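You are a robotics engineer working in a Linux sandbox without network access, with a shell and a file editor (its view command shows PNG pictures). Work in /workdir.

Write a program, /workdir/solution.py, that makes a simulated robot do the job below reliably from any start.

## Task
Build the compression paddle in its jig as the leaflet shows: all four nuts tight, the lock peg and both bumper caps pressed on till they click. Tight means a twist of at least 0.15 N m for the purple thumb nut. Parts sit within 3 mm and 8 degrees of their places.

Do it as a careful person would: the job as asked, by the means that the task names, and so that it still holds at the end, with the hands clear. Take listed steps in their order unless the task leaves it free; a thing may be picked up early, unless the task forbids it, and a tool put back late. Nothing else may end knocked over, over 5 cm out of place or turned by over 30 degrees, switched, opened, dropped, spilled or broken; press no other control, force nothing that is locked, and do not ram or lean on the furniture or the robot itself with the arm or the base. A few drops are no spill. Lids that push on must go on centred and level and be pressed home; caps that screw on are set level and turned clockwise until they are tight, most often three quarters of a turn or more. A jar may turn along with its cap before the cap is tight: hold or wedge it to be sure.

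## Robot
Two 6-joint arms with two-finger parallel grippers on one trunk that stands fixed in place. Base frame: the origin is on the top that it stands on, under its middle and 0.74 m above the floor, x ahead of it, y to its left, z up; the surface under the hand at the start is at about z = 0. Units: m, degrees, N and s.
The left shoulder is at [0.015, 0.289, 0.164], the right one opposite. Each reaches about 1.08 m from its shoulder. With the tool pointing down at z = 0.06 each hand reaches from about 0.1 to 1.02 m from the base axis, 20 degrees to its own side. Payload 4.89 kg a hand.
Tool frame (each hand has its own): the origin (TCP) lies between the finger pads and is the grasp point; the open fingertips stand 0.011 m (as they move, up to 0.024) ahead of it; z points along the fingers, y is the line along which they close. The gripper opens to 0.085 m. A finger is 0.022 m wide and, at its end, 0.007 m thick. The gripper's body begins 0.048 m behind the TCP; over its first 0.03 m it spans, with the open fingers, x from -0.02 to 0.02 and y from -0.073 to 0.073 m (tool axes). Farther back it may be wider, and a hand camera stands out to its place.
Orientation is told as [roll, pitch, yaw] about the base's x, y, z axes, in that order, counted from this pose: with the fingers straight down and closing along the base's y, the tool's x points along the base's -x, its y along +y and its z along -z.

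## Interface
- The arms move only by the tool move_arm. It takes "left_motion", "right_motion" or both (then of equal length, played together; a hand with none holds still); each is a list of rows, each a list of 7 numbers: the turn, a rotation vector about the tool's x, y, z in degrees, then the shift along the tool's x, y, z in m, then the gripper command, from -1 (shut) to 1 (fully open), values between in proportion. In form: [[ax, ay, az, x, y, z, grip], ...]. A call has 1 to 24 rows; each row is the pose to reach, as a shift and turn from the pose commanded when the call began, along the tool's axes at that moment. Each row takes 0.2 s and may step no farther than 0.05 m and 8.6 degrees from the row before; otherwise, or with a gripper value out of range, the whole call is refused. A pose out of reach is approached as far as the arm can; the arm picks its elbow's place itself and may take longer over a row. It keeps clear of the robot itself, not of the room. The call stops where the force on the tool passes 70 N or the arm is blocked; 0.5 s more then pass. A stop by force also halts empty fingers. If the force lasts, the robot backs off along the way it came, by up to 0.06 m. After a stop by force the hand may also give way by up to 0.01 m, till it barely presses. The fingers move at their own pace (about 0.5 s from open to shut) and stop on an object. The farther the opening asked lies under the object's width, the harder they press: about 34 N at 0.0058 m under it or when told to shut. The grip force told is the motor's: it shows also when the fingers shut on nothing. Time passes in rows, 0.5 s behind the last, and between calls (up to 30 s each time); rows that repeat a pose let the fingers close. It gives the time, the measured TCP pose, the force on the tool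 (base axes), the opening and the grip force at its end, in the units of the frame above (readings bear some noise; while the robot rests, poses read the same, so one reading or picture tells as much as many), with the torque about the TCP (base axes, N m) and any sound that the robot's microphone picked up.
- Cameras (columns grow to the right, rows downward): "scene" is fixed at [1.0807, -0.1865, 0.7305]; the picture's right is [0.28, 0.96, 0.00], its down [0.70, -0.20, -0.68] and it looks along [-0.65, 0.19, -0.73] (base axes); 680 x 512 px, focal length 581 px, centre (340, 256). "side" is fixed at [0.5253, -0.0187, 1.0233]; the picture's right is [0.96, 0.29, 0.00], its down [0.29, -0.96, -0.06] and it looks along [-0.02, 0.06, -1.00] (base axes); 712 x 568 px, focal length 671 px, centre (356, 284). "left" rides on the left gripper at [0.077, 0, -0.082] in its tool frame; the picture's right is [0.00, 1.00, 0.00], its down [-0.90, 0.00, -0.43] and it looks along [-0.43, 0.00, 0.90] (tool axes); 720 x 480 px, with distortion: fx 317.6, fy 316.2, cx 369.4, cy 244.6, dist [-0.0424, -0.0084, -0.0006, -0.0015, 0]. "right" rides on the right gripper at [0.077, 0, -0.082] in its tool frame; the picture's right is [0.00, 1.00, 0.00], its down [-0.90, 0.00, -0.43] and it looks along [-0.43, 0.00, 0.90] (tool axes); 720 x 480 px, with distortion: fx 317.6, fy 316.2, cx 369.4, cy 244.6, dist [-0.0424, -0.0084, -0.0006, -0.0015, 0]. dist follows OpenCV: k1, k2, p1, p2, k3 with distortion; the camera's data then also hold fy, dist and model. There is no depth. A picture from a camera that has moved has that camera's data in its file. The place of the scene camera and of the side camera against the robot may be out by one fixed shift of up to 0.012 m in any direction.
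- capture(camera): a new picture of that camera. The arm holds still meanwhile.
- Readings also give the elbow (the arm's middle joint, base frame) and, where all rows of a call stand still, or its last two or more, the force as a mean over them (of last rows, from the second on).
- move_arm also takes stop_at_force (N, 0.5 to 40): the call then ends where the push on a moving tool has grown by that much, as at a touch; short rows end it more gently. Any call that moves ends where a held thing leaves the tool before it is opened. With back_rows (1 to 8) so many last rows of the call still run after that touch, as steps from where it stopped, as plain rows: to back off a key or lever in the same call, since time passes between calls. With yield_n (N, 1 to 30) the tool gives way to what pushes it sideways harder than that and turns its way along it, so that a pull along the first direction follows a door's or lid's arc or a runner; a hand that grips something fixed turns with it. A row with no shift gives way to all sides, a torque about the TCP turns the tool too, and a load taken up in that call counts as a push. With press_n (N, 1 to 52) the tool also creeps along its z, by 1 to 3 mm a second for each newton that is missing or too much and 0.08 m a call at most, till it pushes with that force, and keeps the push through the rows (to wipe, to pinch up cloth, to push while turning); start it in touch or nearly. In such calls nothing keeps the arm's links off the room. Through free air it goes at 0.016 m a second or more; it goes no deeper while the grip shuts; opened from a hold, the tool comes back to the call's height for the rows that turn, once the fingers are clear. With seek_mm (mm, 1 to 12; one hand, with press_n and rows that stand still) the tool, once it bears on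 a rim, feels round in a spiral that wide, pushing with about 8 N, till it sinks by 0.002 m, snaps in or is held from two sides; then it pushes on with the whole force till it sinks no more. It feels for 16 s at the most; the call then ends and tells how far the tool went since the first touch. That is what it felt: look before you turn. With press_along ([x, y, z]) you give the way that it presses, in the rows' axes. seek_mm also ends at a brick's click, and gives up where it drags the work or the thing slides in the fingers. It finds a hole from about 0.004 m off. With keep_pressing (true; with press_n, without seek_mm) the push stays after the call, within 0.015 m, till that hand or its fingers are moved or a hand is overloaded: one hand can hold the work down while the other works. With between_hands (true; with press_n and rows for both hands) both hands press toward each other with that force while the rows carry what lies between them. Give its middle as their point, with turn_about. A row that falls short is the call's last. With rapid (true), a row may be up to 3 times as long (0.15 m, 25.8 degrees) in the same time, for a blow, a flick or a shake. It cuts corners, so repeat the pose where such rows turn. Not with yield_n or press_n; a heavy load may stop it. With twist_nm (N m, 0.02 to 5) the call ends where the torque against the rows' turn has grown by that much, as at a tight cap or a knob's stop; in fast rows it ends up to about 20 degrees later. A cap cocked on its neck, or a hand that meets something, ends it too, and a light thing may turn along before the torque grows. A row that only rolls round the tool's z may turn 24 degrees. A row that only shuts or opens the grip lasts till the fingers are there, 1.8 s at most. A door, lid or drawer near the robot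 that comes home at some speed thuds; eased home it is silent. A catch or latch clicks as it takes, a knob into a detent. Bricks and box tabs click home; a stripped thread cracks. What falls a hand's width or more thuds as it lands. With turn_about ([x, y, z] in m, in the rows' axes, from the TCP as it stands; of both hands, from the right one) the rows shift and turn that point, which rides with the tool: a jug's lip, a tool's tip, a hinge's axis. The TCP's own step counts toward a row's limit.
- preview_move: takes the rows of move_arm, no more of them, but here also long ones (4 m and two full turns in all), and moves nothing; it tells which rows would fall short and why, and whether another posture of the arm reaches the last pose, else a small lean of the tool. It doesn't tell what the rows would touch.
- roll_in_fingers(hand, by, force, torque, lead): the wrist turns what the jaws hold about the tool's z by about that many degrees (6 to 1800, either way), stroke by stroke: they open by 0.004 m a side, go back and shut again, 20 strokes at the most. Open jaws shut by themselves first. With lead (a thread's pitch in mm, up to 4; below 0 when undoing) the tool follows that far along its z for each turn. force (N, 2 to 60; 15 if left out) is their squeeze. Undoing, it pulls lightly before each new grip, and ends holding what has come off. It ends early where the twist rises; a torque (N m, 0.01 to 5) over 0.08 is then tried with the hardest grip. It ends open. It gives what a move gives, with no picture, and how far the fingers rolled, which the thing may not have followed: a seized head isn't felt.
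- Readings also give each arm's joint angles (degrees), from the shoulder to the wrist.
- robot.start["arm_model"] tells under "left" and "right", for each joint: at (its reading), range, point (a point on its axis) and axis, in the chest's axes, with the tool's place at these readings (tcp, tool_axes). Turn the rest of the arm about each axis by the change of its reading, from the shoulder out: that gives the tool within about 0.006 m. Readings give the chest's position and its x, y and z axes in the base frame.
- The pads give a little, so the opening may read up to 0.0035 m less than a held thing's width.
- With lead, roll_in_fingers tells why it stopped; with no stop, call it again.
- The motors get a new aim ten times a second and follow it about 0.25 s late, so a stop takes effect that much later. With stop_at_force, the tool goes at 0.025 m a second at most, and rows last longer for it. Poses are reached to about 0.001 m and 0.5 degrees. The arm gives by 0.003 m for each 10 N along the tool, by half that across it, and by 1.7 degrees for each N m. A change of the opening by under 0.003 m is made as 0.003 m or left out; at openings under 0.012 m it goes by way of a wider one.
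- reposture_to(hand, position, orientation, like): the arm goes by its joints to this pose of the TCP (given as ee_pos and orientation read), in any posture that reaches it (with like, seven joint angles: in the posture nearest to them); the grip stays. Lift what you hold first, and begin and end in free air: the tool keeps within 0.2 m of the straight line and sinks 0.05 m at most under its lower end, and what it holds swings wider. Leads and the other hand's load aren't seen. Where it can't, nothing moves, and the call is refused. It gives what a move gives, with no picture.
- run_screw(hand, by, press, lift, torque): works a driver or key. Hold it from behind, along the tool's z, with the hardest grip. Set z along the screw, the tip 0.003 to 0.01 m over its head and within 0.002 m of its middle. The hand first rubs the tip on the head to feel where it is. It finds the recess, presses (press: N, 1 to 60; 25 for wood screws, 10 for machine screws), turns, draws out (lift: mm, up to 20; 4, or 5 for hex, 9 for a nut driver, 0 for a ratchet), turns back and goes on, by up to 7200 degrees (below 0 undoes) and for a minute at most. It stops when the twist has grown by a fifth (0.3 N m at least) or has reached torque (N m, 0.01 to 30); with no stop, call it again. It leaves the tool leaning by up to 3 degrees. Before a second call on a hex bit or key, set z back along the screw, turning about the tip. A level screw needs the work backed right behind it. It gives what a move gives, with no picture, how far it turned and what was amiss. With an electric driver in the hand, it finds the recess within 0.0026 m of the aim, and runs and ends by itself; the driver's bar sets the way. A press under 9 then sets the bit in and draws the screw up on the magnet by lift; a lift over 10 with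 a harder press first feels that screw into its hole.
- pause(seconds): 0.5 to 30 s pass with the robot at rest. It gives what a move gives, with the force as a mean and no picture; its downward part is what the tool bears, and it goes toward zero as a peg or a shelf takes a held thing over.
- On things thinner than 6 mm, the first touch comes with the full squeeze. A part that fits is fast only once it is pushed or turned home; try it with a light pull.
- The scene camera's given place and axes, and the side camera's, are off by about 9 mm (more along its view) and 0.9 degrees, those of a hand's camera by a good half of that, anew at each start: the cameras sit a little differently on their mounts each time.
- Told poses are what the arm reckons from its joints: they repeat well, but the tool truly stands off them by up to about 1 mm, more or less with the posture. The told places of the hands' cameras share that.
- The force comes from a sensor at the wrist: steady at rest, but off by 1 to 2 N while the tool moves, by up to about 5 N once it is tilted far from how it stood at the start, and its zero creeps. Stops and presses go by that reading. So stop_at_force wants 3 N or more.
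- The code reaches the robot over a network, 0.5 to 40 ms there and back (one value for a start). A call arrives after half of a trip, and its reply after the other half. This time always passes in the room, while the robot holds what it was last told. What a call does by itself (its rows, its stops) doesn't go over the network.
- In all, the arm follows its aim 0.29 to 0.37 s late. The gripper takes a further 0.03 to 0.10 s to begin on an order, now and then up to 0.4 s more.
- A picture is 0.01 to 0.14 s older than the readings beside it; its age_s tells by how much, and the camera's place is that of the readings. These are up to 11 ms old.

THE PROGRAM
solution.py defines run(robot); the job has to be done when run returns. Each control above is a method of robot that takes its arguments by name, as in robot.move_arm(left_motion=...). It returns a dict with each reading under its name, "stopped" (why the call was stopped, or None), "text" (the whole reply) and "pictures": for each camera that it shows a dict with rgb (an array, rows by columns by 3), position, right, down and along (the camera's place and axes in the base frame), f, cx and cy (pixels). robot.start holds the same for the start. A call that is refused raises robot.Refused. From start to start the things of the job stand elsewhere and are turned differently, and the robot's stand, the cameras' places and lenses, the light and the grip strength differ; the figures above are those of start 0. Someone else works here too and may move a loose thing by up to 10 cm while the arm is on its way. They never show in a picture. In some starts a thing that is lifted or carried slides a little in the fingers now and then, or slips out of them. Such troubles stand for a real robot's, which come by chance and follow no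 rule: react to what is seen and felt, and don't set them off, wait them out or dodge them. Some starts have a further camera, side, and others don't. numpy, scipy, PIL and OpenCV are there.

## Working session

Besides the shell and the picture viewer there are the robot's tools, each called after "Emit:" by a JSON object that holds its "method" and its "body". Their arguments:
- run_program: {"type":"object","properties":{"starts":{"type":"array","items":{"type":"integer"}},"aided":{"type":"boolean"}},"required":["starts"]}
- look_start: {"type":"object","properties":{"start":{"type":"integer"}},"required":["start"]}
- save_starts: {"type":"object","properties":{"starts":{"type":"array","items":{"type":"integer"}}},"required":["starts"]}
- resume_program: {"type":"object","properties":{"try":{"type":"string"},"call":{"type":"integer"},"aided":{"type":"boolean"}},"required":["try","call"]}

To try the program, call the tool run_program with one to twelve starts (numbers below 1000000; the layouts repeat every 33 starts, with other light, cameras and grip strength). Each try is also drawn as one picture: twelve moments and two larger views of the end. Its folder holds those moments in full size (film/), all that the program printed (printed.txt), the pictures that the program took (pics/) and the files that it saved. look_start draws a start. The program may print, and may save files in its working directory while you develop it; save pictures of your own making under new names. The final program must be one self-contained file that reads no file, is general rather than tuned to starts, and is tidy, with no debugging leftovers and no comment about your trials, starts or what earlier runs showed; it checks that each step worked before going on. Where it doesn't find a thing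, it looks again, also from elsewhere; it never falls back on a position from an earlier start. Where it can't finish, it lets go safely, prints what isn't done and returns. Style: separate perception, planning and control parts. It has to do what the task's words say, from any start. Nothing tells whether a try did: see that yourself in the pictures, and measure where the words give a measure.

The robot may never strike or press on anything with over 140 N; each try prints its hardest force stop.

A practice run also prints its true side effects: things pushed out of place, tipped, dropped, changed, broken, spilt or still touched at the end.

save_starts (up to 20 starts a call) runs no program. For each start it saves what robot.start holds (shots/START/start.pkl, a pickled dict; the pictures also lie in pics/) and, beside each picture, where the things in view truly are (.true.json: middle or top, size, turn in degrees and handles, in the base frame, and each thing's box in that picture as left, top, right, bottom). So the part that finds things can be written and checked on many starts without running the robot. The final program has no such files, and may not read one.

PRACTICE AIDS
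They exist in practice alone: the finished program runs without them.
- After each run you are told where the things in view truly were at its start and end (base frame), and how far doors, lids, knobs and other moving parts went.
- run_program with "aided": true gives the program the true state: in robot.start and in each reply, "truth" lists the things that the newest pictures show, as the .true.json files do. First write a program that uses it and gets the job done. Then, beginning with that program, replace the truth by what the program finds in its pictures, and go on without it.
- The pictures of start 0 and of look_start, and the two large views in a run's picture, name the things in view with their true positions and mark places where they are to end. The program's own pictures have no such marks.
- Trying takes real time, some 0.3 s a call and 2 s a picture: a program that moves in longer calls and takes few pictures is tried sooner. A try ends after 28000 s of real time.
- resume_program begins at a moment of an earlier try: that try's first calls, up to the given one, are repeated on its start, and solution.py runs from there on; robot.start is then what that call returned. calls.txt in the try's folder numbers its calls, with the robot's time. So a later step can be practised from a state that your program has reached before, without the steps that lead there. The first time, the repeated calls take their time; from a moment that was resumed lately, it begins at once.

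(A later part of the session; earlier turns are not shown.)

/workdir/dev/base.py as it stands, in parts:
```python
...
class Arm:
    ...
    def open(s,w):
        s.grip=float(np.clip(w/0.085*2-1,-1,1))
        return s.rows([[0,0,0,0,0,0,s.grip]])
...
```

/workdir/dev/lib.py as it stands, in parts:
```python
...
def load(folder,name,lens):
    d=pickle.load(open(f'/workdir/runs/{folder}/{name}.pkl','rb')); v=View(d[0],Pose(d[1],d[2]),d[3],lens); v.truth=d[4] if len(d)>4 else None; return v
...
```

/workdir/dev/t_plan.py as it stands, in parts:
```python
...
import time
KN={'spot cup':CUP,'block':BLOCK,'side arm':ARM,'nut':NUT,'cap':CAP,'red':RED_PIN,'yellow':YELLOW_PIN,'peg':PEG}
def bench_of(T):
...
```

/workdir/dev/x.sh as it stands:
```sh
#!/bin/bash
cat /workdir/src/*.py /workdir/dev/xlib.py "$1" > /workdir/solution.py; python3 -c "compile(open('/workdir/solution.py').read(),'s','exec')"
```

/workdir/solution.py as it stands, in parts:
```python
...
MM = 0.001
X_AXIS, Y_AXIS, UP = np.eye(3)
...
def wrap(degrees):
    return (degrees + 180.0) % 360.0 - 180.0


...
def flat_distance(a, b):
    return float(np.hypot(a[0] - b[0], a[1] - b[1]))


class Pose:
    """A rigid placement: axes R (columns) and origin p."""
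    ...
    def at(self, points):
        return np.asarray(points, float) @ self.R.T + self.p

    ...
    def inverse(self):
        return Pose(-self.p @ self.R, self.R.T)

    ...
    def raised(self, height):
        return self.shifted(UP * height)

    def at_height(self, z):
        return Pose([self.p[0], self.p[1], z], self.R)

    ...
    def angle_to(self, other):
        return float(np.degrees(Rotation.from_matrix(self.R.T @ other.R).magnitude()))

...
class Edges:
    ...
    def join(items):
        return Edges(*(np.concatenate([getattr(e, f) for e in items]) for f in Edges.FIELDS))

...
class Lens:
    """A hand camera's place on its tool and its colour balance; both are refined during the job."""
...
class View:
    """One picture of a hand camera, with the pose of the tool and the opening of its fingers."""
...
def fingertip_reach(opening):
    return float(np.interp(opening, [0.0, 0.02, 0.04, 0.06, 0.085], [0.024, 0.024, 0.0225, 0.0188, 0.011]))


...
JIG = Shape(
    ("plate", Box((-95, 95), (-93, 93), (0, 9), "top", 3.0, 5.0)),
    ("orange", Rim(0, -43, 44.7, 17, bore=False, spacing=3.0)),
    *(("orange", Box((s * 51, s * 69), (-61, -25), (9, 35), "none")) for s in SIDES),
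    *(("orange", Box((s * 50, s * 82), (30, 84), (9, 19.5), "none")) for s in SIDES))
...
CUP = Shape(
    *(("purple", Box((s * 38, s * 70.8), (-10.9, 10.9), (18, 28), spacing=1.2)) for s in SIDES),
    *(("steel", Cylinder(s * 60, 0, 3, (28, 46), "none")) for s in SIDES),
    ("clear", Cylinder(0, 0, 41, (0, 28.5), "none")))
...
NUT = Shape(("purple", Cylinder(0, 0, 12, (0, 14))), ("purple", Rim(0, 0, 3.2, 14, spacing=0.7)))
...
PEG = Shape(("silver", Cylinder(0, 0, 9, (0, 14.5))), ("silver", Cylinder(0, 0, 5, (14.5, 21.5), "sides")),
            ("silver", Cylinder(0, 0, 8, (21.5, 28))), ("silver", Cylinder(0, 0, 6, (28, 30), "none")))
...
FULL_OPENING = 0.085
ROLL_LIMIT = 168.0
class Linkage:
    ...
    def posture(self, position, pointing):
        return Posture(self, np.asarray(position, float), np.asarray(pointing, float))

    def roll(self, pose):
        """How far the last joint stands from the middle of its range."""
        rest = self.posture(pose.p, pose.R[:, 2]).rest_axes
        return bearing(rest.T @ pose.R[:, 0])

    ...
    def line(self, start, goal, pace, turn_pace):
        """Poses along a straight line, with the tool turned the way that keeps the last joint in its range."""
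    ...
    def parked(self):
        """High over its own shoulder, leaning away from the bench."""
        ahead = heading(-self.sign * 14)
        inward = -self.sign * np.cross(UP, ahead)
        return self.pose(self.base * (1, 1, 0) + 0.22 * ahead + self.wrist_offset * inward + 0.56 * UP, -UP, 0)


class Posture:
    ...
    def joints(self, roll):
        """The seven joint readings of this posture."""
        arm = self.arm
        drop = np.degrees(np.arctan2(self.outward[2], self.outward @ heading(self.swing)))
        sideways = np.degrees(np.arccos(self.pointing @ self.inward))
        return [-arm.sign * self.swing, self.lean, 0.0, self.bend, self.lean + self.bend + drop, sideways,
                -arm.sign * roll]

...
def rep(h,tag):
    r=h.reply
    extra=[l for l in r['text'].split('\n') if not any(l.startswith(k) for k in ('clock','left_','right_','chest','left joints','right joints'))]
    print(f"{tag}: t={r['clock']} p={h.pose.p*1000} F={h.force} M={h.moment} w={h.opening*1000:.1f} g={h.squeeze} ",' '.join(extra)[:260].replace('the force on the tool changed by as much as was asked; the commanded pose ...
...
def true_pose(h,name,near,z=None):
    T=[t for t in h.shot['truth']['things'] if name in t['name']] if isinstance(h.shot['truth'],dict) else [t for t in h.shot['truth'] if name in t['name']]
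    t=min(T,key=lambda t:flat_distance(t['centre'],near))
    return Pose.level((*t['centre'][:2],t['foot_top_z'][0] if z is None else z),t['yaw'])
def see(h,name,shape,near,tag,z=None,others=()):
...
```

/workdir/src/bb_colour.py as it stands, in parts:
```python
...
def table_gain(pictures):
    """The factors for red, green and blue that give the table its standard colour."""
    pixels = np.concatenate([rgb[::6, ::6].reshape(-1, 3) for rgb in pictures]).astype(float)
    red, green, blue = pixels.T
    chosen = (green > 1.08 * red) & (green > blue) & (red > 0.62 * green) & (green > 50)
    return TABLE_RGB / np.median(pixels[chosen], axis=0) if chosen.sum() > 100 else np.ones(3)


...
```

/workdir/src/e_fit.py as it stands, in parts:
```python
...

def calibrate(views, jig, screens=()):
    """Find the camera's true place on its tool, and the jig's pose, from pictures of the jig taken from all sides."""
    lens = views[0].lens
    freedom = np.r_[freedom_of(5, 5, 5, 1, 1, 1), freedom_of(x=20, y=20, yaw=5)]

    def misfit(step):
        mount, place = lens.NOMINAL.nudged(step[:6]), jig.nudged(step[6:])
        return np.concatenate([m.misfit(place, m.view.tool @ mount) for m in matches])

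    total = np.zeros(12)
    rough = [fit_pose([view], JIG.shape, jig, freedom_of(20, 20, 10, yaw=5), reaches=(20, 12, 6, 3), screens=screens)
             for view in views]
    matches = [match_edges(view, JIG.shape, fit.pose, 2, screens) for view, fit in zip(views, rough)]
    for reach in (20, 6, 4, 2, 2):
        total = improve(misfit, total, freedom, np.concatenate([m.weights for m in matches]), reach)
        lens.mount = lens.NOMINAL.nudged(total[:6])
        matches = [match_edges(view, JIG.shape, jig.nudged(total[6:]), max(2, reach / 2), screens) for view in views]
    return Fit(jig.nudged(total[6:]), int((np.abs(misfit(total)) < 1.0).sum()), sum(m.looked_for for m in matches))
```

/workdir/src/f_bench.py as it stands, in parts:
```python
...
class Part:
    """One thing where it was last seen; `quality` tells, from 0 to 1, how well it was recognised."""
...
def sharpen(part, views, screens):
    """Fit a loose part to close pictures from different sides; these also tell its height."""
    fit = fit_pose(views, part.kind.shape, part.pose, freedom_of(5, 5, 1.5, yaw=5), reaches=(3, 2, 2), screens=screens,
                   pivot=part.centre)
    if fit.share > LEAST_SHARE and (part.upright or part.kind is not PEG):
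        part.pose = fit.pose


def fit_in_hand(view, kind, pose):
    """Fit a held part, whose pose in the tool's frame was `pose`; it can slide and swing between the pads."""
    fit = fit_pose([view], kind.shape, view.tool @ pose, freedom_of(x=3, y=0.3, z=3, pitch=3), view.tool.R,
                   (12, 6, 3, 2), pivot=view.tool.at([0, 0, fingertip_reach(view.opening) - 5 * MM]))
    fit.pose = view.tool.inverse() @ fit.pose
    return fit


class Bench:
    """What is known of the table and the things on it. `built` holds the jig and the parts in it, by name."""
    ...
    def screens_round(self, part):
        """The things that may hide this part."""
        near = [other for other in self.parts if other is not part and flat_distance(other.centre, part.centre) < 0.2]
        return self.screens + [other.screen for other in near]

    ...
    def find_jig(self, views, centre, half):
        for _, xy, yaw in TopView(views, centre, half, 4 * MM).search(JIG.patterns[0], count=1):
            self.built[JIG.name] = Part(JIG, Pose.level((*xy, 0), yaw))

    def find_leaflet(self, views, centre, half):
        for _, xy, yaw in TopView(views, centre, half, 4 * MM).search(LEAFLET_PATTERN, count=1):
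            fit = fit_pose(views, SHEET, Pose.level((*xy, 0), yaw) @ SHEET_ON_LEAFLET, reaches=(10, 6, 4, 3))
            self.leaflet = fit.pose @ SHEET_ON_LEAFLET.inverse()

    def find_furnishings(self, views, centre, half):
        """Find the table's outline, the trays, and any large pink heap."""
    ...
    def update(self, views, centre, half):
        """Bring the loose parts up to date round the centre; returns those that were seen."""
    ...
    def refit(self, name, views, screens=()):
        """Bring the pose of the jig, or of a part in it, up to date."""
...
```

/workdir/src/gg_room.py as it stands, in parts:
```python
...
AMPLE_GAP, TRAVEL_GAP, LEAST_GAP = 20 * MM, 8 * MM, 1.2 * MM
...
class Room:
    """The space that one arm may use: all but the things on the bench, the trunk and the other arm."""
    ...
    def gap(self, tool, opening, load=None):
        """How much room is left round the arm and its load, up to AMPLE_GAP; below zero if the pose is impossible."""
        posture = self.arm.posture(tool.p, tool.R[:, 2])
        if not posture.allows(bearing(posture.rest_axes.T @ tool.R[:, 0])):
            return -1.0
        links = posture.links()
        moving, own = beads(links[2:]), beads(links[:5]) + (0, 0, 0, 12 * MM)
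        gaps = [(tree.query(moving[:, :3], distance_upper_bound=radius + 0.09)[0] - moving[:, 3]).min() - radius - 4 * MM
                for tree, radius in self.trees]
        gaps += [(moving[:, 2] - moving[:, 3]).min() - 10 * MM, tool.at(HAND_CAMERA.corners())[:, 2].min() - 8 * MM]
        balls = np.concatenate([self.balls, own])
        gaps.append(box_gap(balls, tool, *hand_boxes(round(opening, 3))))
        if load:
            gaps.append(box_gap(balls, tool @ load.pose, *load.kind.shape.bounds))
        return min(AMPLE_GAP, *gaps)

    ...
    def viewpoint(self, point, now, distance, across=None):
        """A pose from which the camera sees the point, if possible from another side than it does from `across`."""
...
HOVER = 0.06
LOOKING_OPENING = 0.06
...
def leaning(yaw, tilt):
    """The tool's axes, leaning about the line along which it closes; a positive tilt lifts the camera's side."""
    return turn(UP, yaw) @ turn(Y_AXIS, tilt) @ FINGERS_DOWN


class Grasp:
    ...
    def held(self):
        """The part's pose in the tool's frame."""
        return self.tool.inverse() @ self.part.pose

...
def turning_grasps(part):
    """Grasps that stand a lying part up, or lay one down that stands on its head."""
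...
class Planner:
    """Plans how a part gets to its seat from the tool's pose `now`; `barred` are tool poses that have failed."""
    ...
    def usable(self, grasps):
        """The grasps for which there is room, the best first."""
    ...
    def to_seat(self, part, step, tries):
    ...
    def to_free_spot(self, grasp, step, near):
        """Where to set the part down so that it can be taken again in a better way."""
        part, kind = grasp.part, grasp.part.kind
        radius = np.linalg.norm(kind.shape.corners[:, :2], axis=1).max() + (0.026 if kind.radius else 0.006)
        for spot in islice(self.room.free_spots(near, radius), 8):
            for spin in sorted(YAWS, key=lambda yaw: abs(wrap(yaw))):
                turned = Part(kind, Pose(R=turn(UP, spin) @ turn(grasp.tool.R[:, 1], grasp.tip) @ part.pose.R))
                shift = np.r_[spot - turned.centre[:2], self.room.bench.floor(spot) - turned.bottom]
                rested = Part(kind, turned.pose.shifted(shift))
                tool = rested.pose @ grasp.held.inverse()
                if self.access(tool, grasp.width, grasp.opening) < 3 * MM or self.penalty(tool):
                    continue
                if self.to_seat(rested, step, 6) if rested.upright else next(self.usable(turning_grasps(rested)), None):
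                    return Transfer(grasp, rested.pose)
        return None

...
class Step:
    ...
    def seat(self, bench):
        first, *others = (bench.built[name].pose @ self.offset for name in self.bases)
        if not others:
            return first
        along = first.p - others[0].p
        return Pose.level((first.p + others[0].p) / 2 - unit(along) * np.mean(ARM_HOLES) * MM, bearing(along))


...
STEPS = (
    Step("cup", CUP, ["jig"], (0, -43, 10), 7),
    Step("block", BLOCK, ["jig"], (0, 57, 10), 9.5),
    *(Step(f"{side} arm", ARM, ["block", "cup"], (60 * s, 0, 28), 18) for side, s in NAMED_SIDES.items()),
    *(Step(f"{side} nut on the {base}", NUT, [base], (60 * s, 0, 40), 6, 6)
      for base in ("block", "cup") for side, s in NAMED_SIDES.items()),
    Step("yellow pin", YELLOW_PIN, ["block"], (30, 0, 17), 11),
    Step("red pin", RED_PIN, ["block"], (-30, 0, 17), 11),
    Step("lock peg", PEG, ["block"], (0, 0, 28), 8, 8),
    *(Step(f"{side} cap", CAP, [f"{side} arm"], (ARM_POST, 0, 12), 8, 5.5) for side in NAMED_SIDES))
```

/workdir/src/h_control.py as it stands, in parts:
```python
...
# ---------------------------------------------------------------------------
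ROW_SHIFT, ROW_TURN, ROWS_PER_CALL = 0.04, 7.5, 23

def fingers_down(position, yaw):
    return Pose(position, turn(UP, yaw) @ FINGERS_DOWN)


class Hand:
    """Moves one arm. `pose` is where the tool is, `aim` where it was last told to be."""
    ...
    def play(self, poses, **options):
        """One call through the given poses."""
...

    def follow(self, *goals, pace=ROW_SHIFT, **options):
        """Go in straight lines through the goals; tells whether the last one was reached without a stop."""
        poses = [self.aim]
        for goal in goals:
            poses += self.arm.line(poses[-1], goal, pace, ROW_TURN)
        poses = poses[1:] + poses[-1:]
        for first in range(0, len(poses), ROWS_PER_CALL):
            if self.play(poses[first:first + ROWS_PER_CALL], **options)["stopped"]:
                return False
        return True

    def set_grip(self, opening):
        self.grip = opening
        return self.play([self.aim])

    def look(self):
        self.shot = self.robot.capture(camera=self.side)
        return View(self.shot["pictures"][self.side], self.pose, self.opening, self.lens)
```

```bash
cd /workdir/src; python3 - <<'E'
s=open('gg_room.py').read()
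s=s.replace("(0, 0, 0, 12 * MM)","(0, 0, 0, 6 * MM)")
s=s.replace('''                if self.to_seat(rested, step, 6) if rested.upright else next(self.usable(turning_grasps(rested)), None):
                    return''','''                onward = self.to_seat(rested, step, 6) if rested.upright else next(self.usable(turning_grasps(rested)), None)
                if onward and self.room.route(grasp.tool.raised(HOVER), tool.raised(HOVER / 2), grasp.width,
                                              Part(kind, grasp.held)):
                    return''')
open('gg_room.py','w').write(s)
s=open('h_control.py').read()
s=s[:s.index("    def follow(")]+'''    def follow(self, *goals, pace=ROW_SHIFT, **options):
        """Go in straight lines through the goals; tells whether the last one was reached."""
        poses = [self.aim]
        for goal in goals:
            if np.linalg.norm(goal.p - poses[-1].p) > 0.01 * MM or goal.angle_to(poses[-1]) > 0.01:
                poses += self.arm.line(poses[-1], goal, pace, ROW_TURN) + [goal] * (1 if goal is goals[-1] else 2)
        for first in range(1, len(poses), ROWS_PER_CALL):
            if self.play(poses[first:first + ROWS_PER_CALL], **options)["stopped"]:
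                return False
        return np.linalg.norm(self.pose.p - goals[-1].p) < 3 * MM and self.pose.angle_to(goals[-1]) < 3

    def lower(self, goal, stand_off):
        """Go straight down toward the goal, slowly over the last stretch, till something is touched."""
        if self.follow(goal.raised(stand_off), pace=0.005, stop_at_force=TOUCH):
            self.follow(goal, pace=0.002, stop_at_force=TOUCH)

    def set_grip(self, opening):
        self.grip = opening
        self.play([self.aim])

    def holds(self, width):
        return self.squeeze > 8 and abs(self.opening + 1 * MM - width) < 3.5 * MM

    def press(self, force):
        """Push along the tool; tells whether a click was heard."""
        return "heard" in self.play([self.aim] * 5, press_n=force)["text"]

    def screw(self, degrees, torque):
        """Turn a nut clockwise in the fingers; tells how far, and whether the twist reached the torque."""
        reply = self.read(self.robot.roll_in_fingers(hand=self.side, by=degrees, force=15, torque=torque, lead=1.0))
        self.aim, self.grip = self.pose, self.opening
        return reply["fingers rolled"], "twist" in (reply["stopped"] or "")

    def unfold(self):
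        """Bring a wrist that is flipped over into the usual posture."""
        if self.joints[5] < 0:
            self.follow(self.pose.at_height(0.45))
            goal = self.arm.pose(self.pose.p + 0.1 * X_AXIS, -UP, 0)
            like = [float(angle) for angle in self.arm.posture(goal.p, -UP).joints(0)]
            self.read(self.robot.reposture_to(hand=self.side, position=goal.p.tolist(),
                                              orientation=[0, 0, goal.yaw + 180], like=like))
            self.aim = self.pose

    def links(self):
        """Capsules round the arm and its hand as they stand."""
        return self.arm.posture(self.pose.p, self.pose.R[:, 2]).links() + [(self.pose.at([0, 0, -0.12]), self.pose.p, 0.06)]

    def look(self):
        return View(self.robot.capture(camera=self.side)["pictures"][self.side], self.pose, self.opening, self.lens)
'''
s=s.replace("ROW_SHIFT, ROW_TURN, ROWS_PER_CALL = 0.04, 7.5, 23","ROW_SHIFT, ROW_TURN, ROWS_PER_CALL = 0.04, 7.5, 24\nTOUCH = 6.0")
open('h_control.py','w').write(s)
E
cat > i_job.py <<'E'


# ---------------------------------------------------------------------------
# The job
# ---------------------------------------------------------------------------
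SURVEY_HEIGHT = 0.36
SURVEY = ((0.56, -0.14, -45), (0.44, -0.02, -135), (0.33, 0.15, -135), (0.27, 0.2, -45), (0.36, 0.02, 45))
CALIBRATION = ((-150, 0.14, 0, 0), (-100, 0.10, -0.04, 0.04), (-50, 0.08, -0.03, 0), (0, 0.08, 0, 0),
               (50, 0.14, -0.02, 0.02), (100, 0.10, -0.04, -0.04), (150, 0.08, -0.03, 0))  # roll, height, shift
WORK_AREA = (0.4, -0.03)
ATTEMPTS = 6
TIGHT = 0.25


class Setback(Exception):
    """Something went wrong that a fresh attempt may mend."""


class Job:
    """The left hand builds the paddle; the right one, whose arm would brush the leaflet, keeps out of the way."""

    def __init__(self, robot):
        self.robot = robot
        self.hand, self.idle = Hand(robot, "left"), Hand(robot, "right")
        self.bench = Bench()
        self.grasp = self.load = None
        self.barred = []

    def room(self, but=None):
        return Room(self.hand.arm, self.bench, self.idle.links(), but)

    def planner(self, but=None):
        return Planner(self.room(but), self.hand.aim, self.barred)

    def go(self, goal, opening=None):
        """Travel to the goal by a clear way, with the load or with the fingers this far open."""
        hand = self.hand
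        widest = self.grasp.width if self.load else max(opening, hand.opening)
        route = goal and self.room().route(hand.aim, goal, widest, self.load)
        if not route and not self.load and hand.opening > opening + 3 * MM:
            hand.set_grip(opening)
            route = goal and self.room().route(hand.aim, goal, opening)
        if not route:
            raise Setback("there is no clear way")
        if not self.load:
            hand.grip = opening
        arrived = hand.follow(*route, pace=0.03 if self.load else ROW_SHIFT)
        if self.load and not hand.holds(self.grasp.width):
            raise Setback("the part left the fingers")
        if not arrived:
            self.barred.append(goal)
            raise Setback("the arm did not get there")
        if not self.load and abs(hand.opening - opening) > 3 * MM:
            hand.set_grip(opening)

    # --- looking -----------------------------------------------------------

    def survey(self, turned=0):
        views = []
        for x, y, yaw in SURVEY:
            pose = fingers_down((x, y, SURVEY_HEIGHT), yaw + turned)
            if abs(self.hand.arm.roll(pose)) < ROLL_LIMIT:
                self.hand.grip = FULL_OPENING
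                self.hand.follow(self.hand.aim.at_height(SURVEY_HEIGHT), pose)
                views.append(self.hand.look())
        return views

    def prepare(self):
        """Clear the right arm away, find the jig, measure the camera on it, and map the bench."""
        hand, bench = self.hand, self.bench
        for each in (self.idle, hand):
            each.unfold()
        self.idle.follow(self.idle.aim.at_height(max(0.4, self.idle.aim.p[2])), self.idle.arm.parked())
        views = []
        for turned in (0, 40, -40):
            views += self.survey(turned)
            hand.lens.gain = table_gain([view.raw for view in views])
            bench.find_jig(views, WORK_AREA, 0.4)
            bench.find_leaflet(views, WORK_AREA, 0.48)
            if bench.built and bench.leaflet:
                break
        else:
            raise Setback("the jig and its leaflet were not found")
        close = []
        for roll, height, *shift in CALIBRATION:
            pose = hand.arm.pose(bench.jig.p + UP * height, -UP, roll) @ Pose((*shift, 0))
            if self.room().gap(pose, FULL_OPENING) >= AMPLE_GAP:
                self.go(pose, FULL_OPENING)
                close.append(hand.look())
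        fit = calibrate(views + close, bench.jig)
        if fit.share < LEAST_SHARE:
            raise Setback("the camera could not be measured on the jig")
        bench.built[JIG.name].pose = fit.pose
        bench.find_leaflet(views, WORK_AREA, 0.48)
        bench.find_furnishings(views, (WORK_AREA[0] - 0.05, WORK_AREA[1]), 0.52)
        bench.update(views, WORK_AREA, 0.44)

    def look_at(self, point, distance=0.085, across=None):
        self.go(self.room().viewpoint(point, self.hand.aim, distance, across), LOOKING_OPENING)
        return self.hand.look()

    def look_round(self, point):
        """Look from some height, from two sides, at all that lies round the point."""
        first = self.look_at(point, 0.17)
        self.bench.update([first, self.look_at(point, 0.17, first.tool)], point, 0.19)

    def choose(self, kind, misses):
        """A loose part of this kind; where none is known, search the bench for one."""
        for turned in (0, 40, -40, None):
            parts = [part for part in self.bench.loose if part.kind is kind]
            if parts:
                return min(parts, key=lambda part: (sum(flat_distance(part.centre, p) < 0.01 for p in misses),
                                                    not part.upright, flat_distance(part.centre, self.bench.jig.p)))
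            if turned is not None:
                self.bench.update(self.survey(turned), WORK_AREA, 0.44)
        raise Setback(f"no {kind.name} was found")

    def recognise(self, part, view):
        """Update the bench round a part from a close picture; returns the part as seen in it, or None."""
        seen = [other for other in self.bench.update([view], part.centre, 0.12) if other.kind is part.kind
                and flat_distance(other.centre, part.centre) < 0.02 and (other.kind is not PEG or other.quality > 0.45)]
        return min(seen, key=lambda other: flat_distance(other.centre, part.centre), default=None)

    # --- fetching ----------------------------------------------------------

    def close_in(self, step, part):
        """Look at a part from two sides, ending over it; returns its next transfer, or None if it has moved."""
        planned = self.planner(part).plan(part, step)
        first = self.look_at(part.centre, across=planned and planned.grasp.tool)
        seen = self.recognise(part, first)
        if seen is None:
            self.bench.loose = [other for other in self.bench.loose if other is not part]
            self.look_round(part.centre)
            return None
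        grasp = self.plan(step, seen).grasp
        self.go(grasp.tool.raised(HOVER), grasp.opening)
        second = self.hand.look()
        part = self.recognise(seen, second) or seen
        if part not in self.bench.loose or flat_distance(part.centre, seen.centre) > 3 * MM:
            return None
        sharpen(part, [first, second], self.bench.screens_round(part))
        return self.plan(step, part)

    def plan(self, step, part):
        transfer = self.planner(part).plan(part, step)
        if transfer is None:
            raise Setback("there is no room to take the part")
        return transfer

    def pick(self, grasp):
        hand, part = self.hand, grasp.part
        self.go(grasp.tool.raised(HOVER), grasp.opening)
        if not hand.follow(grasp.tool, pace=0.005, stop_at_force=TOUCH):
            self.barred.append(grasp.tool)
            raise Setback("the fingers met something")
        hand.set_grip(grasp.width - (5 if part.kind is CUP else 7) * MM)
        if not hand.holds(grasp.width):
            self.barred.append(grasp.tool)
            raise Setback("the fingers missed the part")
        self.bench.loose.remove(part)
        self.grasp, self.load = grasp, Part(part.kind, grasp.held)
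        self.first_fit = fit_in_hand(hand.look(), part.kind, self.load.pose)
        hand.follow(grasp.tool.raised(HOVER), pace=0.015)

    def let_go(self):
        self.hand.set_grip(self.grasp.opening)
        self.load = None
        self.hand.follow(self.hand.aim.raised(HOVER), pace=0.015)

    def set_down(self, goal):
        tool = goal @ self.grasp.held.inverse()
        self.go(tool.raised(HOVER / 2))
        self.hand.lower(tool.raised(-3 * MM), 8 * MM)
        self.bench.loose.append(Part(self.load.kind, goal))
        self.let_go()

    def fetch(self, step, misses):
        """Get a part into the fingers so that it can go to its seat, moving it or turning it over first if need be."""
        part = None
        for _ in range(10):
            part = part or self.choose(step.kind, misses)
            misses.append(part.centre)
            transfer, part = self.close_in(step, part), None
            if transfer:
                self.pick(transfer.grasp)
                if transfer.final:
                    return transfer
                self.set_down(transfer.goal)
                part = self.bench.loose[-1]
        raise Setback("the part could not be taken")

    # --- putting in --------------------------------------------------------

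    def insert(self, step, transfer):
        """Lower the held part into its seat, aiming by a last look at the work and at the part in the fingers."""
        hand, bench = self.hand, self.bench
        variant = step.seat(bench).inverse() @ transfer.goal
        for _ in range(3):
            self.go((step.seat(bench) @ variant @ self.load.pose.inverse()).raised(step.entry + 0.015))
            view = hand.look()
            self.follow_slip(view)
            for base in step.bases:
                bench.refit(base, [view], [(step.kind.shape, view.tool @ self.load.pose)])
            tool = (step.seat(bench) @ variant @ self.load.pose.inverse()).raised(step.rest)
            hand.lower(tool.raised(-3 * MM), step.entry - step.rest + 7 * MM)
            if not hand.holds(self.grasp.width):
                raise Setback("the part left the fingers")
            if hand.pose.p[2] - tool.p[2] < 2.5 * MM:
                bench.built[step.name] = Part(step.kind, step.seat(bench))
                return
            hand.follow(hand.aim.raised(0.015))
        raise Setback("the part does not go in")

    def follow_slip(self, view):
        fit = fit_in_hand(view, self.load.kind, self.first_fit.pose)
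        slip = fit.pose @ self.first_fit.pose.inverse()
        moved = Part(self.load.kind, slip @ self.load.pose)
        if min(fit.share, self.first_fit.share) > LEAST_SHARE and np.linalg.norm(moved.centre - self.load.centre) > 0.8 * MM:
            self.load, self.first_fit = moved, fit

    def screw_down(self, step):
        hand, turned = self.hand, 0
        self.load = None
        while turned < 9 * 360:
            rolled, tight = hand.screw(720, TIGHT)
            turned += max(rolled, 120)
            if tight:
                break
        hand.follow(hand.aim.raised(HOVER), pace=0.015)
        if not tight:
            raise Setback("the nut does not get tight")

    def press_home(self, step):
        hand = self.hand
        top = step.seat(self.bench).p + UP * (step.rest + step.kind.height + fingertip_reach(0))
        tool = Pose(top, leaning(hand.aim.yaw + 180, 0))
        hand.set_grip(0)
        hand.lower(tool.raised(-step.rest), step.rest + 5 * MM)
        clicked = any(hand.press(force) for force in range(10, 51, 5))
        hand.follow(tool.raised(HOVER - step.kind.height), pace=0.015)
        if not clicked:
            raise Setback("the part does not click")

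    def confirm(self, step):
        self.hand.set_grip(LOOKING_OPENING)
        view = self.hand.look()
        self.bench.refit(step.name, [view])

    def recover(self, step):
        hand = self.hand
        if self.load and hand.holds(self.grasp.width):
            transfer = self.planner().to_free_spot(self.grasp, step, hand.pose.p)
            self.set_down(transfer.goal)
        else:
            self.load = None
            hand.set_grip(min(hand.opening + 0.01, FULL_OPENING))
            hand.follow(hand.aim.at_height(max(hand.aim.p[2], 0.11)), pace=0.015)
            self.look_round(np.r_[hand.aim.p[:2], 0.01])

    def do(self, step):
        misses = []
        for _ in range(ATTEMPTS):
            try:
                self.insert(step, self.fetch(step, misses))
                if step.kind is NUT:
                    self.screw_down(step)
                else:
                    self.let_go()
                    if step.rest:
                        self.press_home(step)
                self.confirm(step)
                return True
            except Setback as setback:
                print(f"{step.name}: {setback}")
                if step.name in self.bench.built:
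                    return False
                self.recover(step)
        return False

    def run(self):
        self.prepare()
        for step in STEPS:
            if not self.do(step):
                print("not done:", step.name)
                break
        self.hand.follow(self.hand.aim.at_height(0.25))


def run(robot):
    Job(robot).run()
E
cat > ../dev/xlib.py <<'E'


# ======== dev logging ========
import pickle,time,os,traceback
np.set_printoptions(precision=1,suppress=True,linewidth=200)
LOG=open('log.txt','w'); SHOTS=[]; STATE={'t':0,'job':None,'truth':None}
def log(*a): print('%6.1f'%STATE['t'],*a,file=LOG,flush=True)
def brief(r): return ' '.join(l for l in r['text'].split('\n') if not l.startswith(('clock','left_','right_','chest','left joints','right joints'))).replace("the force on the tool changed by as much as was asked; the commanded pose now lies on the row's line, as far along as the tool got",'TOUCH')[:300]
_read=Hand.read
def read(self,reply):
    _read(self,reply); STATE['t']=reply.get('clock',STATE['t'])
    b=brief(reply) if reply is not self.robot.start else ''
    if b.strip(): log('   ~',self.side,self.pose.p*1000,'F',self.force,'M',np.round(self.moment*100),'w%.1f g%.0f'%(self.opening*1000,self.squeeze),b)
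    return reply
Hand.read=read
def look(self):
    r=self.robot.capture(camera=self.side); pic=r['pictures'][self.side]; STATE['truth']=r.get('truth')
    who='/'.join(f.name for f in traceback.extract_stack()[-5:-1] if f.name not in('w','do','run','<module>'))
    n=len(SHOTS); SHOTS.append(dict(pic={k:v for k,v in pic.items() if k!='rgb'},p=self.pose.p,R=self.pose.R,opening=self.opening,truth=r.get('truth'),who=who,t=STATE['t'],mount=(self.lens.mount.p,self.lens.mount.R),gain=self.lens.gain))
    cv2.imwrite('v%03d.png'%n,pic['rgb'][...,::-1]); pickle.dump(SHOTS,open('shots.pkl','wb')); log('  look',n,who)
    return View(pic,self.pose,self.opening,self.lens)
Hand.look=look
NAME={'cup':'spot cup','block':'block','side arm':'side arm','nut':'nut','cap':'cap','red pin':'red','yellow pin':'yellow','lock peg':'peg','jig':'jig'}
def vs(p):
    l=[t for t in STATE['truth'] or [] if NAME[p.kind.name] in t['name']]
    s='%s %s t%.0f q%.2f'%(p.kind.name,p.centre*1000,p.pose.tilt,p.quality)
    if not l: return s
    t=min(l,key=lambda t:flat_distance(t['centre'],p.centre))
    return s+' | true-est %s z%.1f tilt %s'%((np.array(t['centre'])-p.centre)[:2]*1000,(t['foot_top_z'][0]-p.bottom)*1000,t['tilt'])
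def wrap_(owner,name,after=None,before=None):
    f=getattr(owner,name) if isinstance(owner,type) else owner[name]
    def w(*a,**k):
        if before: before(*a,**k)
        r=f(*a,**k)
        if after: after(r,*a,**k)
        return r
    setattr(owner,name,w) if isinstance(owner,type) else owner.__setitem__(name,w)
_print=print
def print(*a,**k):
    if 'file' in k: return _print(*a,**k)
    log('PRINT',*a); _print('%.0f'%STATE['t'],*a)
def dump(job,name): pickle.dump(dict(mount=(job.hand.lens.mount.p,job.hand.lens.mount.R),gain=job.hand.lens.gain,leaflet=(job.bench.leaflet.p,job.bench.leaflet.R),table=job.bench.table,trays=[(t.p,t.R) for t in job.bench.trays],clutter=job.bench.clutter,
    loose=[(p.kind.name,p.pose.p,p.pose.R,p.quality) for p in job.bench.loose],built={n:(p.kind.name,p.pose.p,p.pose.R) for n,p in job.bench.built.items()},aim=(job.hand.aim.p,job.hand.aim.R),calls=STATE.get('calls',0)),open('state_%s.pkl'%name.replace(' ','_'),'wb'))
wrap_(Job,'do',before=lambda j,s,*a:(log('STEP',s.name,'loose',len(j.bench.loose)),dump(j,s.name)))
wrap_(Job,'pick',before=lambda j,g:log(' pick',vs(g.part),'yaw%.0f tilt%d h%.1f s%.1f open%.0f tip%d roll%.0f'%(g.yaw,g.tilt,g.height,g.shift,g.opening*1000,g.tip,j.hand.arm.roll(g.tool))),after=lambda r,j,g:log(' held w%.1f g%.0f'%(j.hand.opening*1000,j.hand.squeeze)))
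wrap_(Job,'set_down',before=lambda j,g:log(' set_down at',g.p*1000,'tilt %.0f'%g.tilt))
wrap_(Hand,'lower',after=lambda r,h,g,s:log('  lowered, off goal',(h.pose.p-g.p)*1000,'F',h.force))
def _fih(r,view,kind,pose):
    a,b=Part(kind,pose),Part(kind,r.pose); log('  in hand: d',(b.centre-a.centre)*1000,'ang %.1f share %.2f n%d'%(pose.angle_to(r.pose),r.share,r.agreeing),vs(Part(kind,view.tool@r.pose)).split('|')[-1])
wrap_(globals(),'fit_in_hand',after=_fih)
def _rf0(b,name,*a,**k): STATE['old']=b.built[name].pose
wrap_(Bench,'refit',before=_rf0,after=lambda r,b,name,*a,**k:log('  refit',name,'d',(r.pose.p-STATE['old'].p)*1000,'%.1f deg share %.2f n%d'%(wrap(r.pose.yaw-STATE['old'].yaw),r.share,r.agreeing),vs(b.built[name]).split('|')[-1]))
def _sh0(part,*a): STATE['old']=part.centre
wrap_(globals(),'sharpen',before=_sh0,after=lambda r,part,*a:log('  sharpen d',(part.centre-STATE['old'])*1000))
wrap_(globals(),'calibrate',after=lambda r,v,*a:log('calibrated share %.2f n%d views %d mount'%(r.share,r.agreeing,len(v)),(v[0].lens.mount.p-Lens.NOMINAL.p)*1000))
wrap_(Job,'prepare',after=lambda r,j:log('prepared',[p.kind.name[:4] for p in j.bench.loose]))
E
cat > ../dev/none.py <<'E'
E
cd ..; dev/x.sh dev/none.py; python3 - <<'E'
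src=open('/workdir/solution.py').read()
import subprocess
print(subprocess.run('python3 -m pyflakes /workdir/solution.py',shell=True,capture_output=True,text=True))
E
```

```text
CompletedProcess(args='python3 -m pyflakes /workdir/solution.py', returncode=1, stdout='', stderr='
python3.13: No module named pyflakes\n')
```

Emit:
{"method": "run_program", "body": {"starts": [0,1,5], "aided": true}}

```text
start 0: the program ran to its end; ended at 329 s after 170 calls; force stops 0; side effects: none; picture: runs/012_start0/film.png
truly, at the start (base frame, m): black paddle jig middle [0.387, -0.049, 0.018], turned 56.0 degrees; grey carrier block middle [0.504, -0.26, 0.027], turned 135.0 degrees; clear spot cup middle [0.143, 0.09, 0.027], turned 136.0 degrees; silver side arm middle [0.544, -0.199, 0.014], turned -135.0 degrees; red coding pin middle [0.624, -0.004, 0.006], turned 132.0 degrees; silver side arm middle [0.585, -0.158, 0.014], turned -135.0 degrees; yellow coding pin middle [0.68, -0.129, 0.016], turned 143.0 degrees; purple thumb nut middle [0.265, 0.121, 0.011], turned 136.0 degrees; purple thumb nut middle [0.184, 0.264, 0.011], turned -35.0 degrees; purple thumb nut middle [0.312, 0.17, 0.011], turned 136.0 degrees; purple thumb nut middle [0.22, 0.29, 0.011], turned -110.0 degrees; teal bumper cap middle [0.741, -0.227, 0.007], turned -81.0 degrees; teal bumper cap middle [0.679, -0.084, 0.007], turned 128.0 degrees; steel lock peg middle [0.211, 0.222, 0.013], turned -10.0 degrees; paddle arm tray middle [0.573, -0.191, 0.006], turned 135.0 degrees; paddle leaflet middle [0.197, -0.214, 0.133], turned 134.0 degrees
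truly, at the end (base frame, m): black paddle jig middle [0.387, -0.049, 0.018], turned 56.0 degrees; grey carrier block middle [0.34, -0.016, 0.033], turned 56.0 degrees; clear spot cup middle [0.422, -0.074, 0.033], turned -124.0 degrees; silver side arm middle [0.36, -0.104, 0.048], turned 55.0 degrees; red coding pin middle [0.624, -0.004, 0.006], turned 132.0 degrees; silver side arm middle [0.427, -0.005, 0.048], turned 55.0 degrees; yellow coding pin middle [0.68, -0.129, 0.016], turned 143.0 degrees; purple thumb nut middle [0.239, -0.021, 0.007], turned 78.0 degrees; purple thumb nut middle [0.184, 0.264, 0.011], turned -35.0 degrees; purple thumb nut middle [0.312, 0.17, 0.011], turned 136.0 degrees; purple thumb nut middle [0.22, 0.29, 0.011], turned -110.0 degrees; teal bumper cap middle [0.741, -0.227, 0.007], turned -81.0 degrees; teal bumper cap middle [0.679, -0.084, 0.007], turned 128.0 degrees; steel lock peg middle [0.212, 0.224, 0.013], turned 63.0 degrees; paddle leaflet middle [0.197, -0.214, 0.133], turned 134.0 degrees; paddle cup tray middle [0.2, 0.149, 0.006], turned 136.0 degrees
156 right arm: there is no room to take the part
327 left nut on the block: the nut does not get tight
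327 not done: left nut on the block

start 1: the program ran to its end; ended at 980 s after 416 calls; force stops 0; side effects: none; picture: runs/012_start1/film.png
truly, at the start (base frame, m): black paddle jig middle [0.333, -0.073, 0.018], turned -148.0 degrees; grey carrier block middle [0.469, -0.288, 0.027], turned 131.0 degrees; clear spot cup middle [0.11, 0.061, 0.027], turned 134.0 degrees; silver side arm middle [0.514, -0.23, 0.014], turned -139.0 degrees; red coding pin middle [0.596, -0.144, 0.016], turned 50.0 degrees; silver side arm middle [0.558, -0.192, 0.014], turned -139.0 degrees; yellow coding pin middle [0.425, 0.057, 0.012], turned 37.0 degrees; purple thumb nut middle [0.232, 0.089, 0.011], turned 134.0 degrees; purple thumb nut middle [0.17, 0.158, 0.011], turned 158.0 degrees; purple thumb nut middle [0.281, 0.136, 0.011], turned 134.0 degrees; purple thumb nut middle [0.247, 0.209, 0.011], turned -104.0 degrees; teal bumper cap middle [0.709, -0.28, 0.007], turned -131.0 degrees; teal bumper cap middle [0.631, -0.128, 0.011], turned -162.0 degrees; steel lock peg middle [0.06, 0.135, 0.013], turned -26.0 degrees; paddle leaflet middle [0.163, -0.247, 0.133], turned 135.0 degrees; paddle arm tray middle [0.543, -0.224, 0.006], turned 131.0 degrees
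truly, at the end (base frame, m): black paddle jig middle [0.333, -0.073, 0.018], turned -148.0 degrees; grey carrier block middle [0.469, -0.288, 0.027], turned 131.0 degrees; clear spot cup middle [0.11, 0.061, 0.027], turned 134.0 degrees; silver side arm middle [0.514, -0.23, 0.014], turned -139.0 degrees; red coding pin middle [0.596, -0.144, 0.016], turned 50.0 degrees; silver side arm middle [0.558, -0.192, 0.014], turned -139.0 degrees; yellow coding pin middle [0.425, 0.057, 0.012], turned 37.0 degrees; purple thumb nut middle [0.232, 0.089, 0.011], turned 134.0 degrees; purple thumb nut middle [0.17, 0.158, 0.011], turned 158.0 degrees; purple thumb nut middle [0.281, 0.136, 0.011], turned 134.0 degrees; purple thumb nut middle [0.247, 0.209, 0.011], turned -104.0 degrees; teal bumper cap middle [0.709, -0.28, 0.007], turned -131.0 degrees; teal bumper cap middle [0.631, -0.128, 0.011], turned -162.0 degrees; steel lock peg middle [0.06, 0.135, 0.013], turned -26.0 degrees; paddle cup tray middle [0.168, 0.119, 0.006], turned 134.0 degrees; pink patient top middle [-0.149, 0.138, 0.044], its own corners (two of the hem, then the upper outer ends) [[-0.221, 0.199, 0.004], [-0.128, 0.145, 0.002], [-0.297, 0.104, 0.012], [-0.155, 0.23, 0.001]], the middle of its top edge [-0.093, 0.037, 0.004], 12% lying open
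200 cup: the part could not be taken
354 cup: the part could not be taken
506 cup: the part could not be taken
657 cup: the part could not be taken
810 cup: the part could not be taken
965 cup: the part could not be taken
974 not done: cup

start 5: the program ran to its end; ended at 1025 s after 418 calls; force stops 0; side effects: none; picture: runs/012_start5/film.png
truly, at the start (base frame, m): black paddle jig middle [0.354, -0.056, 0.018], turned 135.0 degrees; grey carrier block middle [0.455, -0.3, 0.027], turned 132.0 degrees; clear spot cup middle [0.116, 0.053, 0.027], turned 137.0 degrees; silver side arm middle [0.498, -0.241, 0.014], turned -138.0 degrees; red coding pin middle [0.397, 0.091, 0.012], turned -91.0 degrees; silver side arm middle [0.541, -0.202, 0.014], turned -138.0 degrees; yellow coding pin middle [0.611, -0.188, 0.016], turned 37.0 degrees; purple thumb nut middle [0.237, 0.086, 0.011], turned 137.0 degrees; purple thumb nut middle [0.133, 0.13, 0.011], turned -41.0 degrees; purple thumb nut middle [0.284, 0.136, 0.011], turned 137.0 degrees; purple thumb nut middle [0.21, 0.243, 0.011], turned -13.0 degrees; teal bumper cap middle [0.697, -0.171, 0.007], turned -114.0 degrees; teal bumper cap middle [0.511, -0.012, 0.007], turned 59.0 degrees; steel lock peg middle [0.156, 0.232, 0.013], turned 60.0 degrees; paddle leaflet middle [0.175, -0.261, 0.133], turned 134.0 degrees; paddle arm tray middle [0.527, -0.235, 0.006], turned 132.0 degrees
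truly, at the end (base frame, m): black paddle jig middle [0.354, -0.056, 0.018], turned 135.0 degrees; grey carrier block middle [0.455, -0.3, 0.027], turned 132.0 degrees; clear spot cup middle [0.116, 0.053, 0.027], turned 137.0 degrees; silver side arm middle [0.498, -0.241, 0.014], turned -138.0 degrees; red coding pin middle [0.397, 0.091, 0.012], turned -91.0 degrees; silver side arm middle [0.541, -0.202, 0.014], turned -138.0 degrees; yellow coding pin middle [0.611, -0.188, 0.016], turned 37.0 degrees; purple thumb nut middle [0.237, 0.086, 0.011], turned 137.0 degrees; purple thumb nut middle [0.133, 0.13, 0.011], turned -41.0 degrees; purple thumb nut middle [0.284, 0.136, 0.011], turned 137.0 degrees; purple thumb nut middle [0.21, 0.243, 0.011], turned -13.0 degrees; teal bumper cap middle [0.697, -0.171, 0.007], turned -114.0 degrees; teal bumper cap middle [0.511, -0.012, 0.007], turned 59.0 degrees; steel lock peg middle [0.156, 0.232, 0.013], turned 60.0 degrees; paddle cup tray middle [0.172, 0.113, 0.006], turned 137.0 degrees; pink patient top middle [-0.149, 0.138, 0.044], its own corners (two of the hem, then the upper outer ends) [[-0.221, 0.199, 0.004], [-0.128, 0.144, 0.002], [-0.297, 0.104, 0.012], [-0.155, 0.23, 0.001]], the middle of its top edge [-0.093, 0.037, 0.004], 12% lying open
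210 cup: the part could not be taken
370 cup: the part could not be taken
530 cup: the part could not be taken
691 cup: the part could not be taken
848 cup: the part could not be taken
1010 cup: the part could not be taken
1019 not done: cup
```

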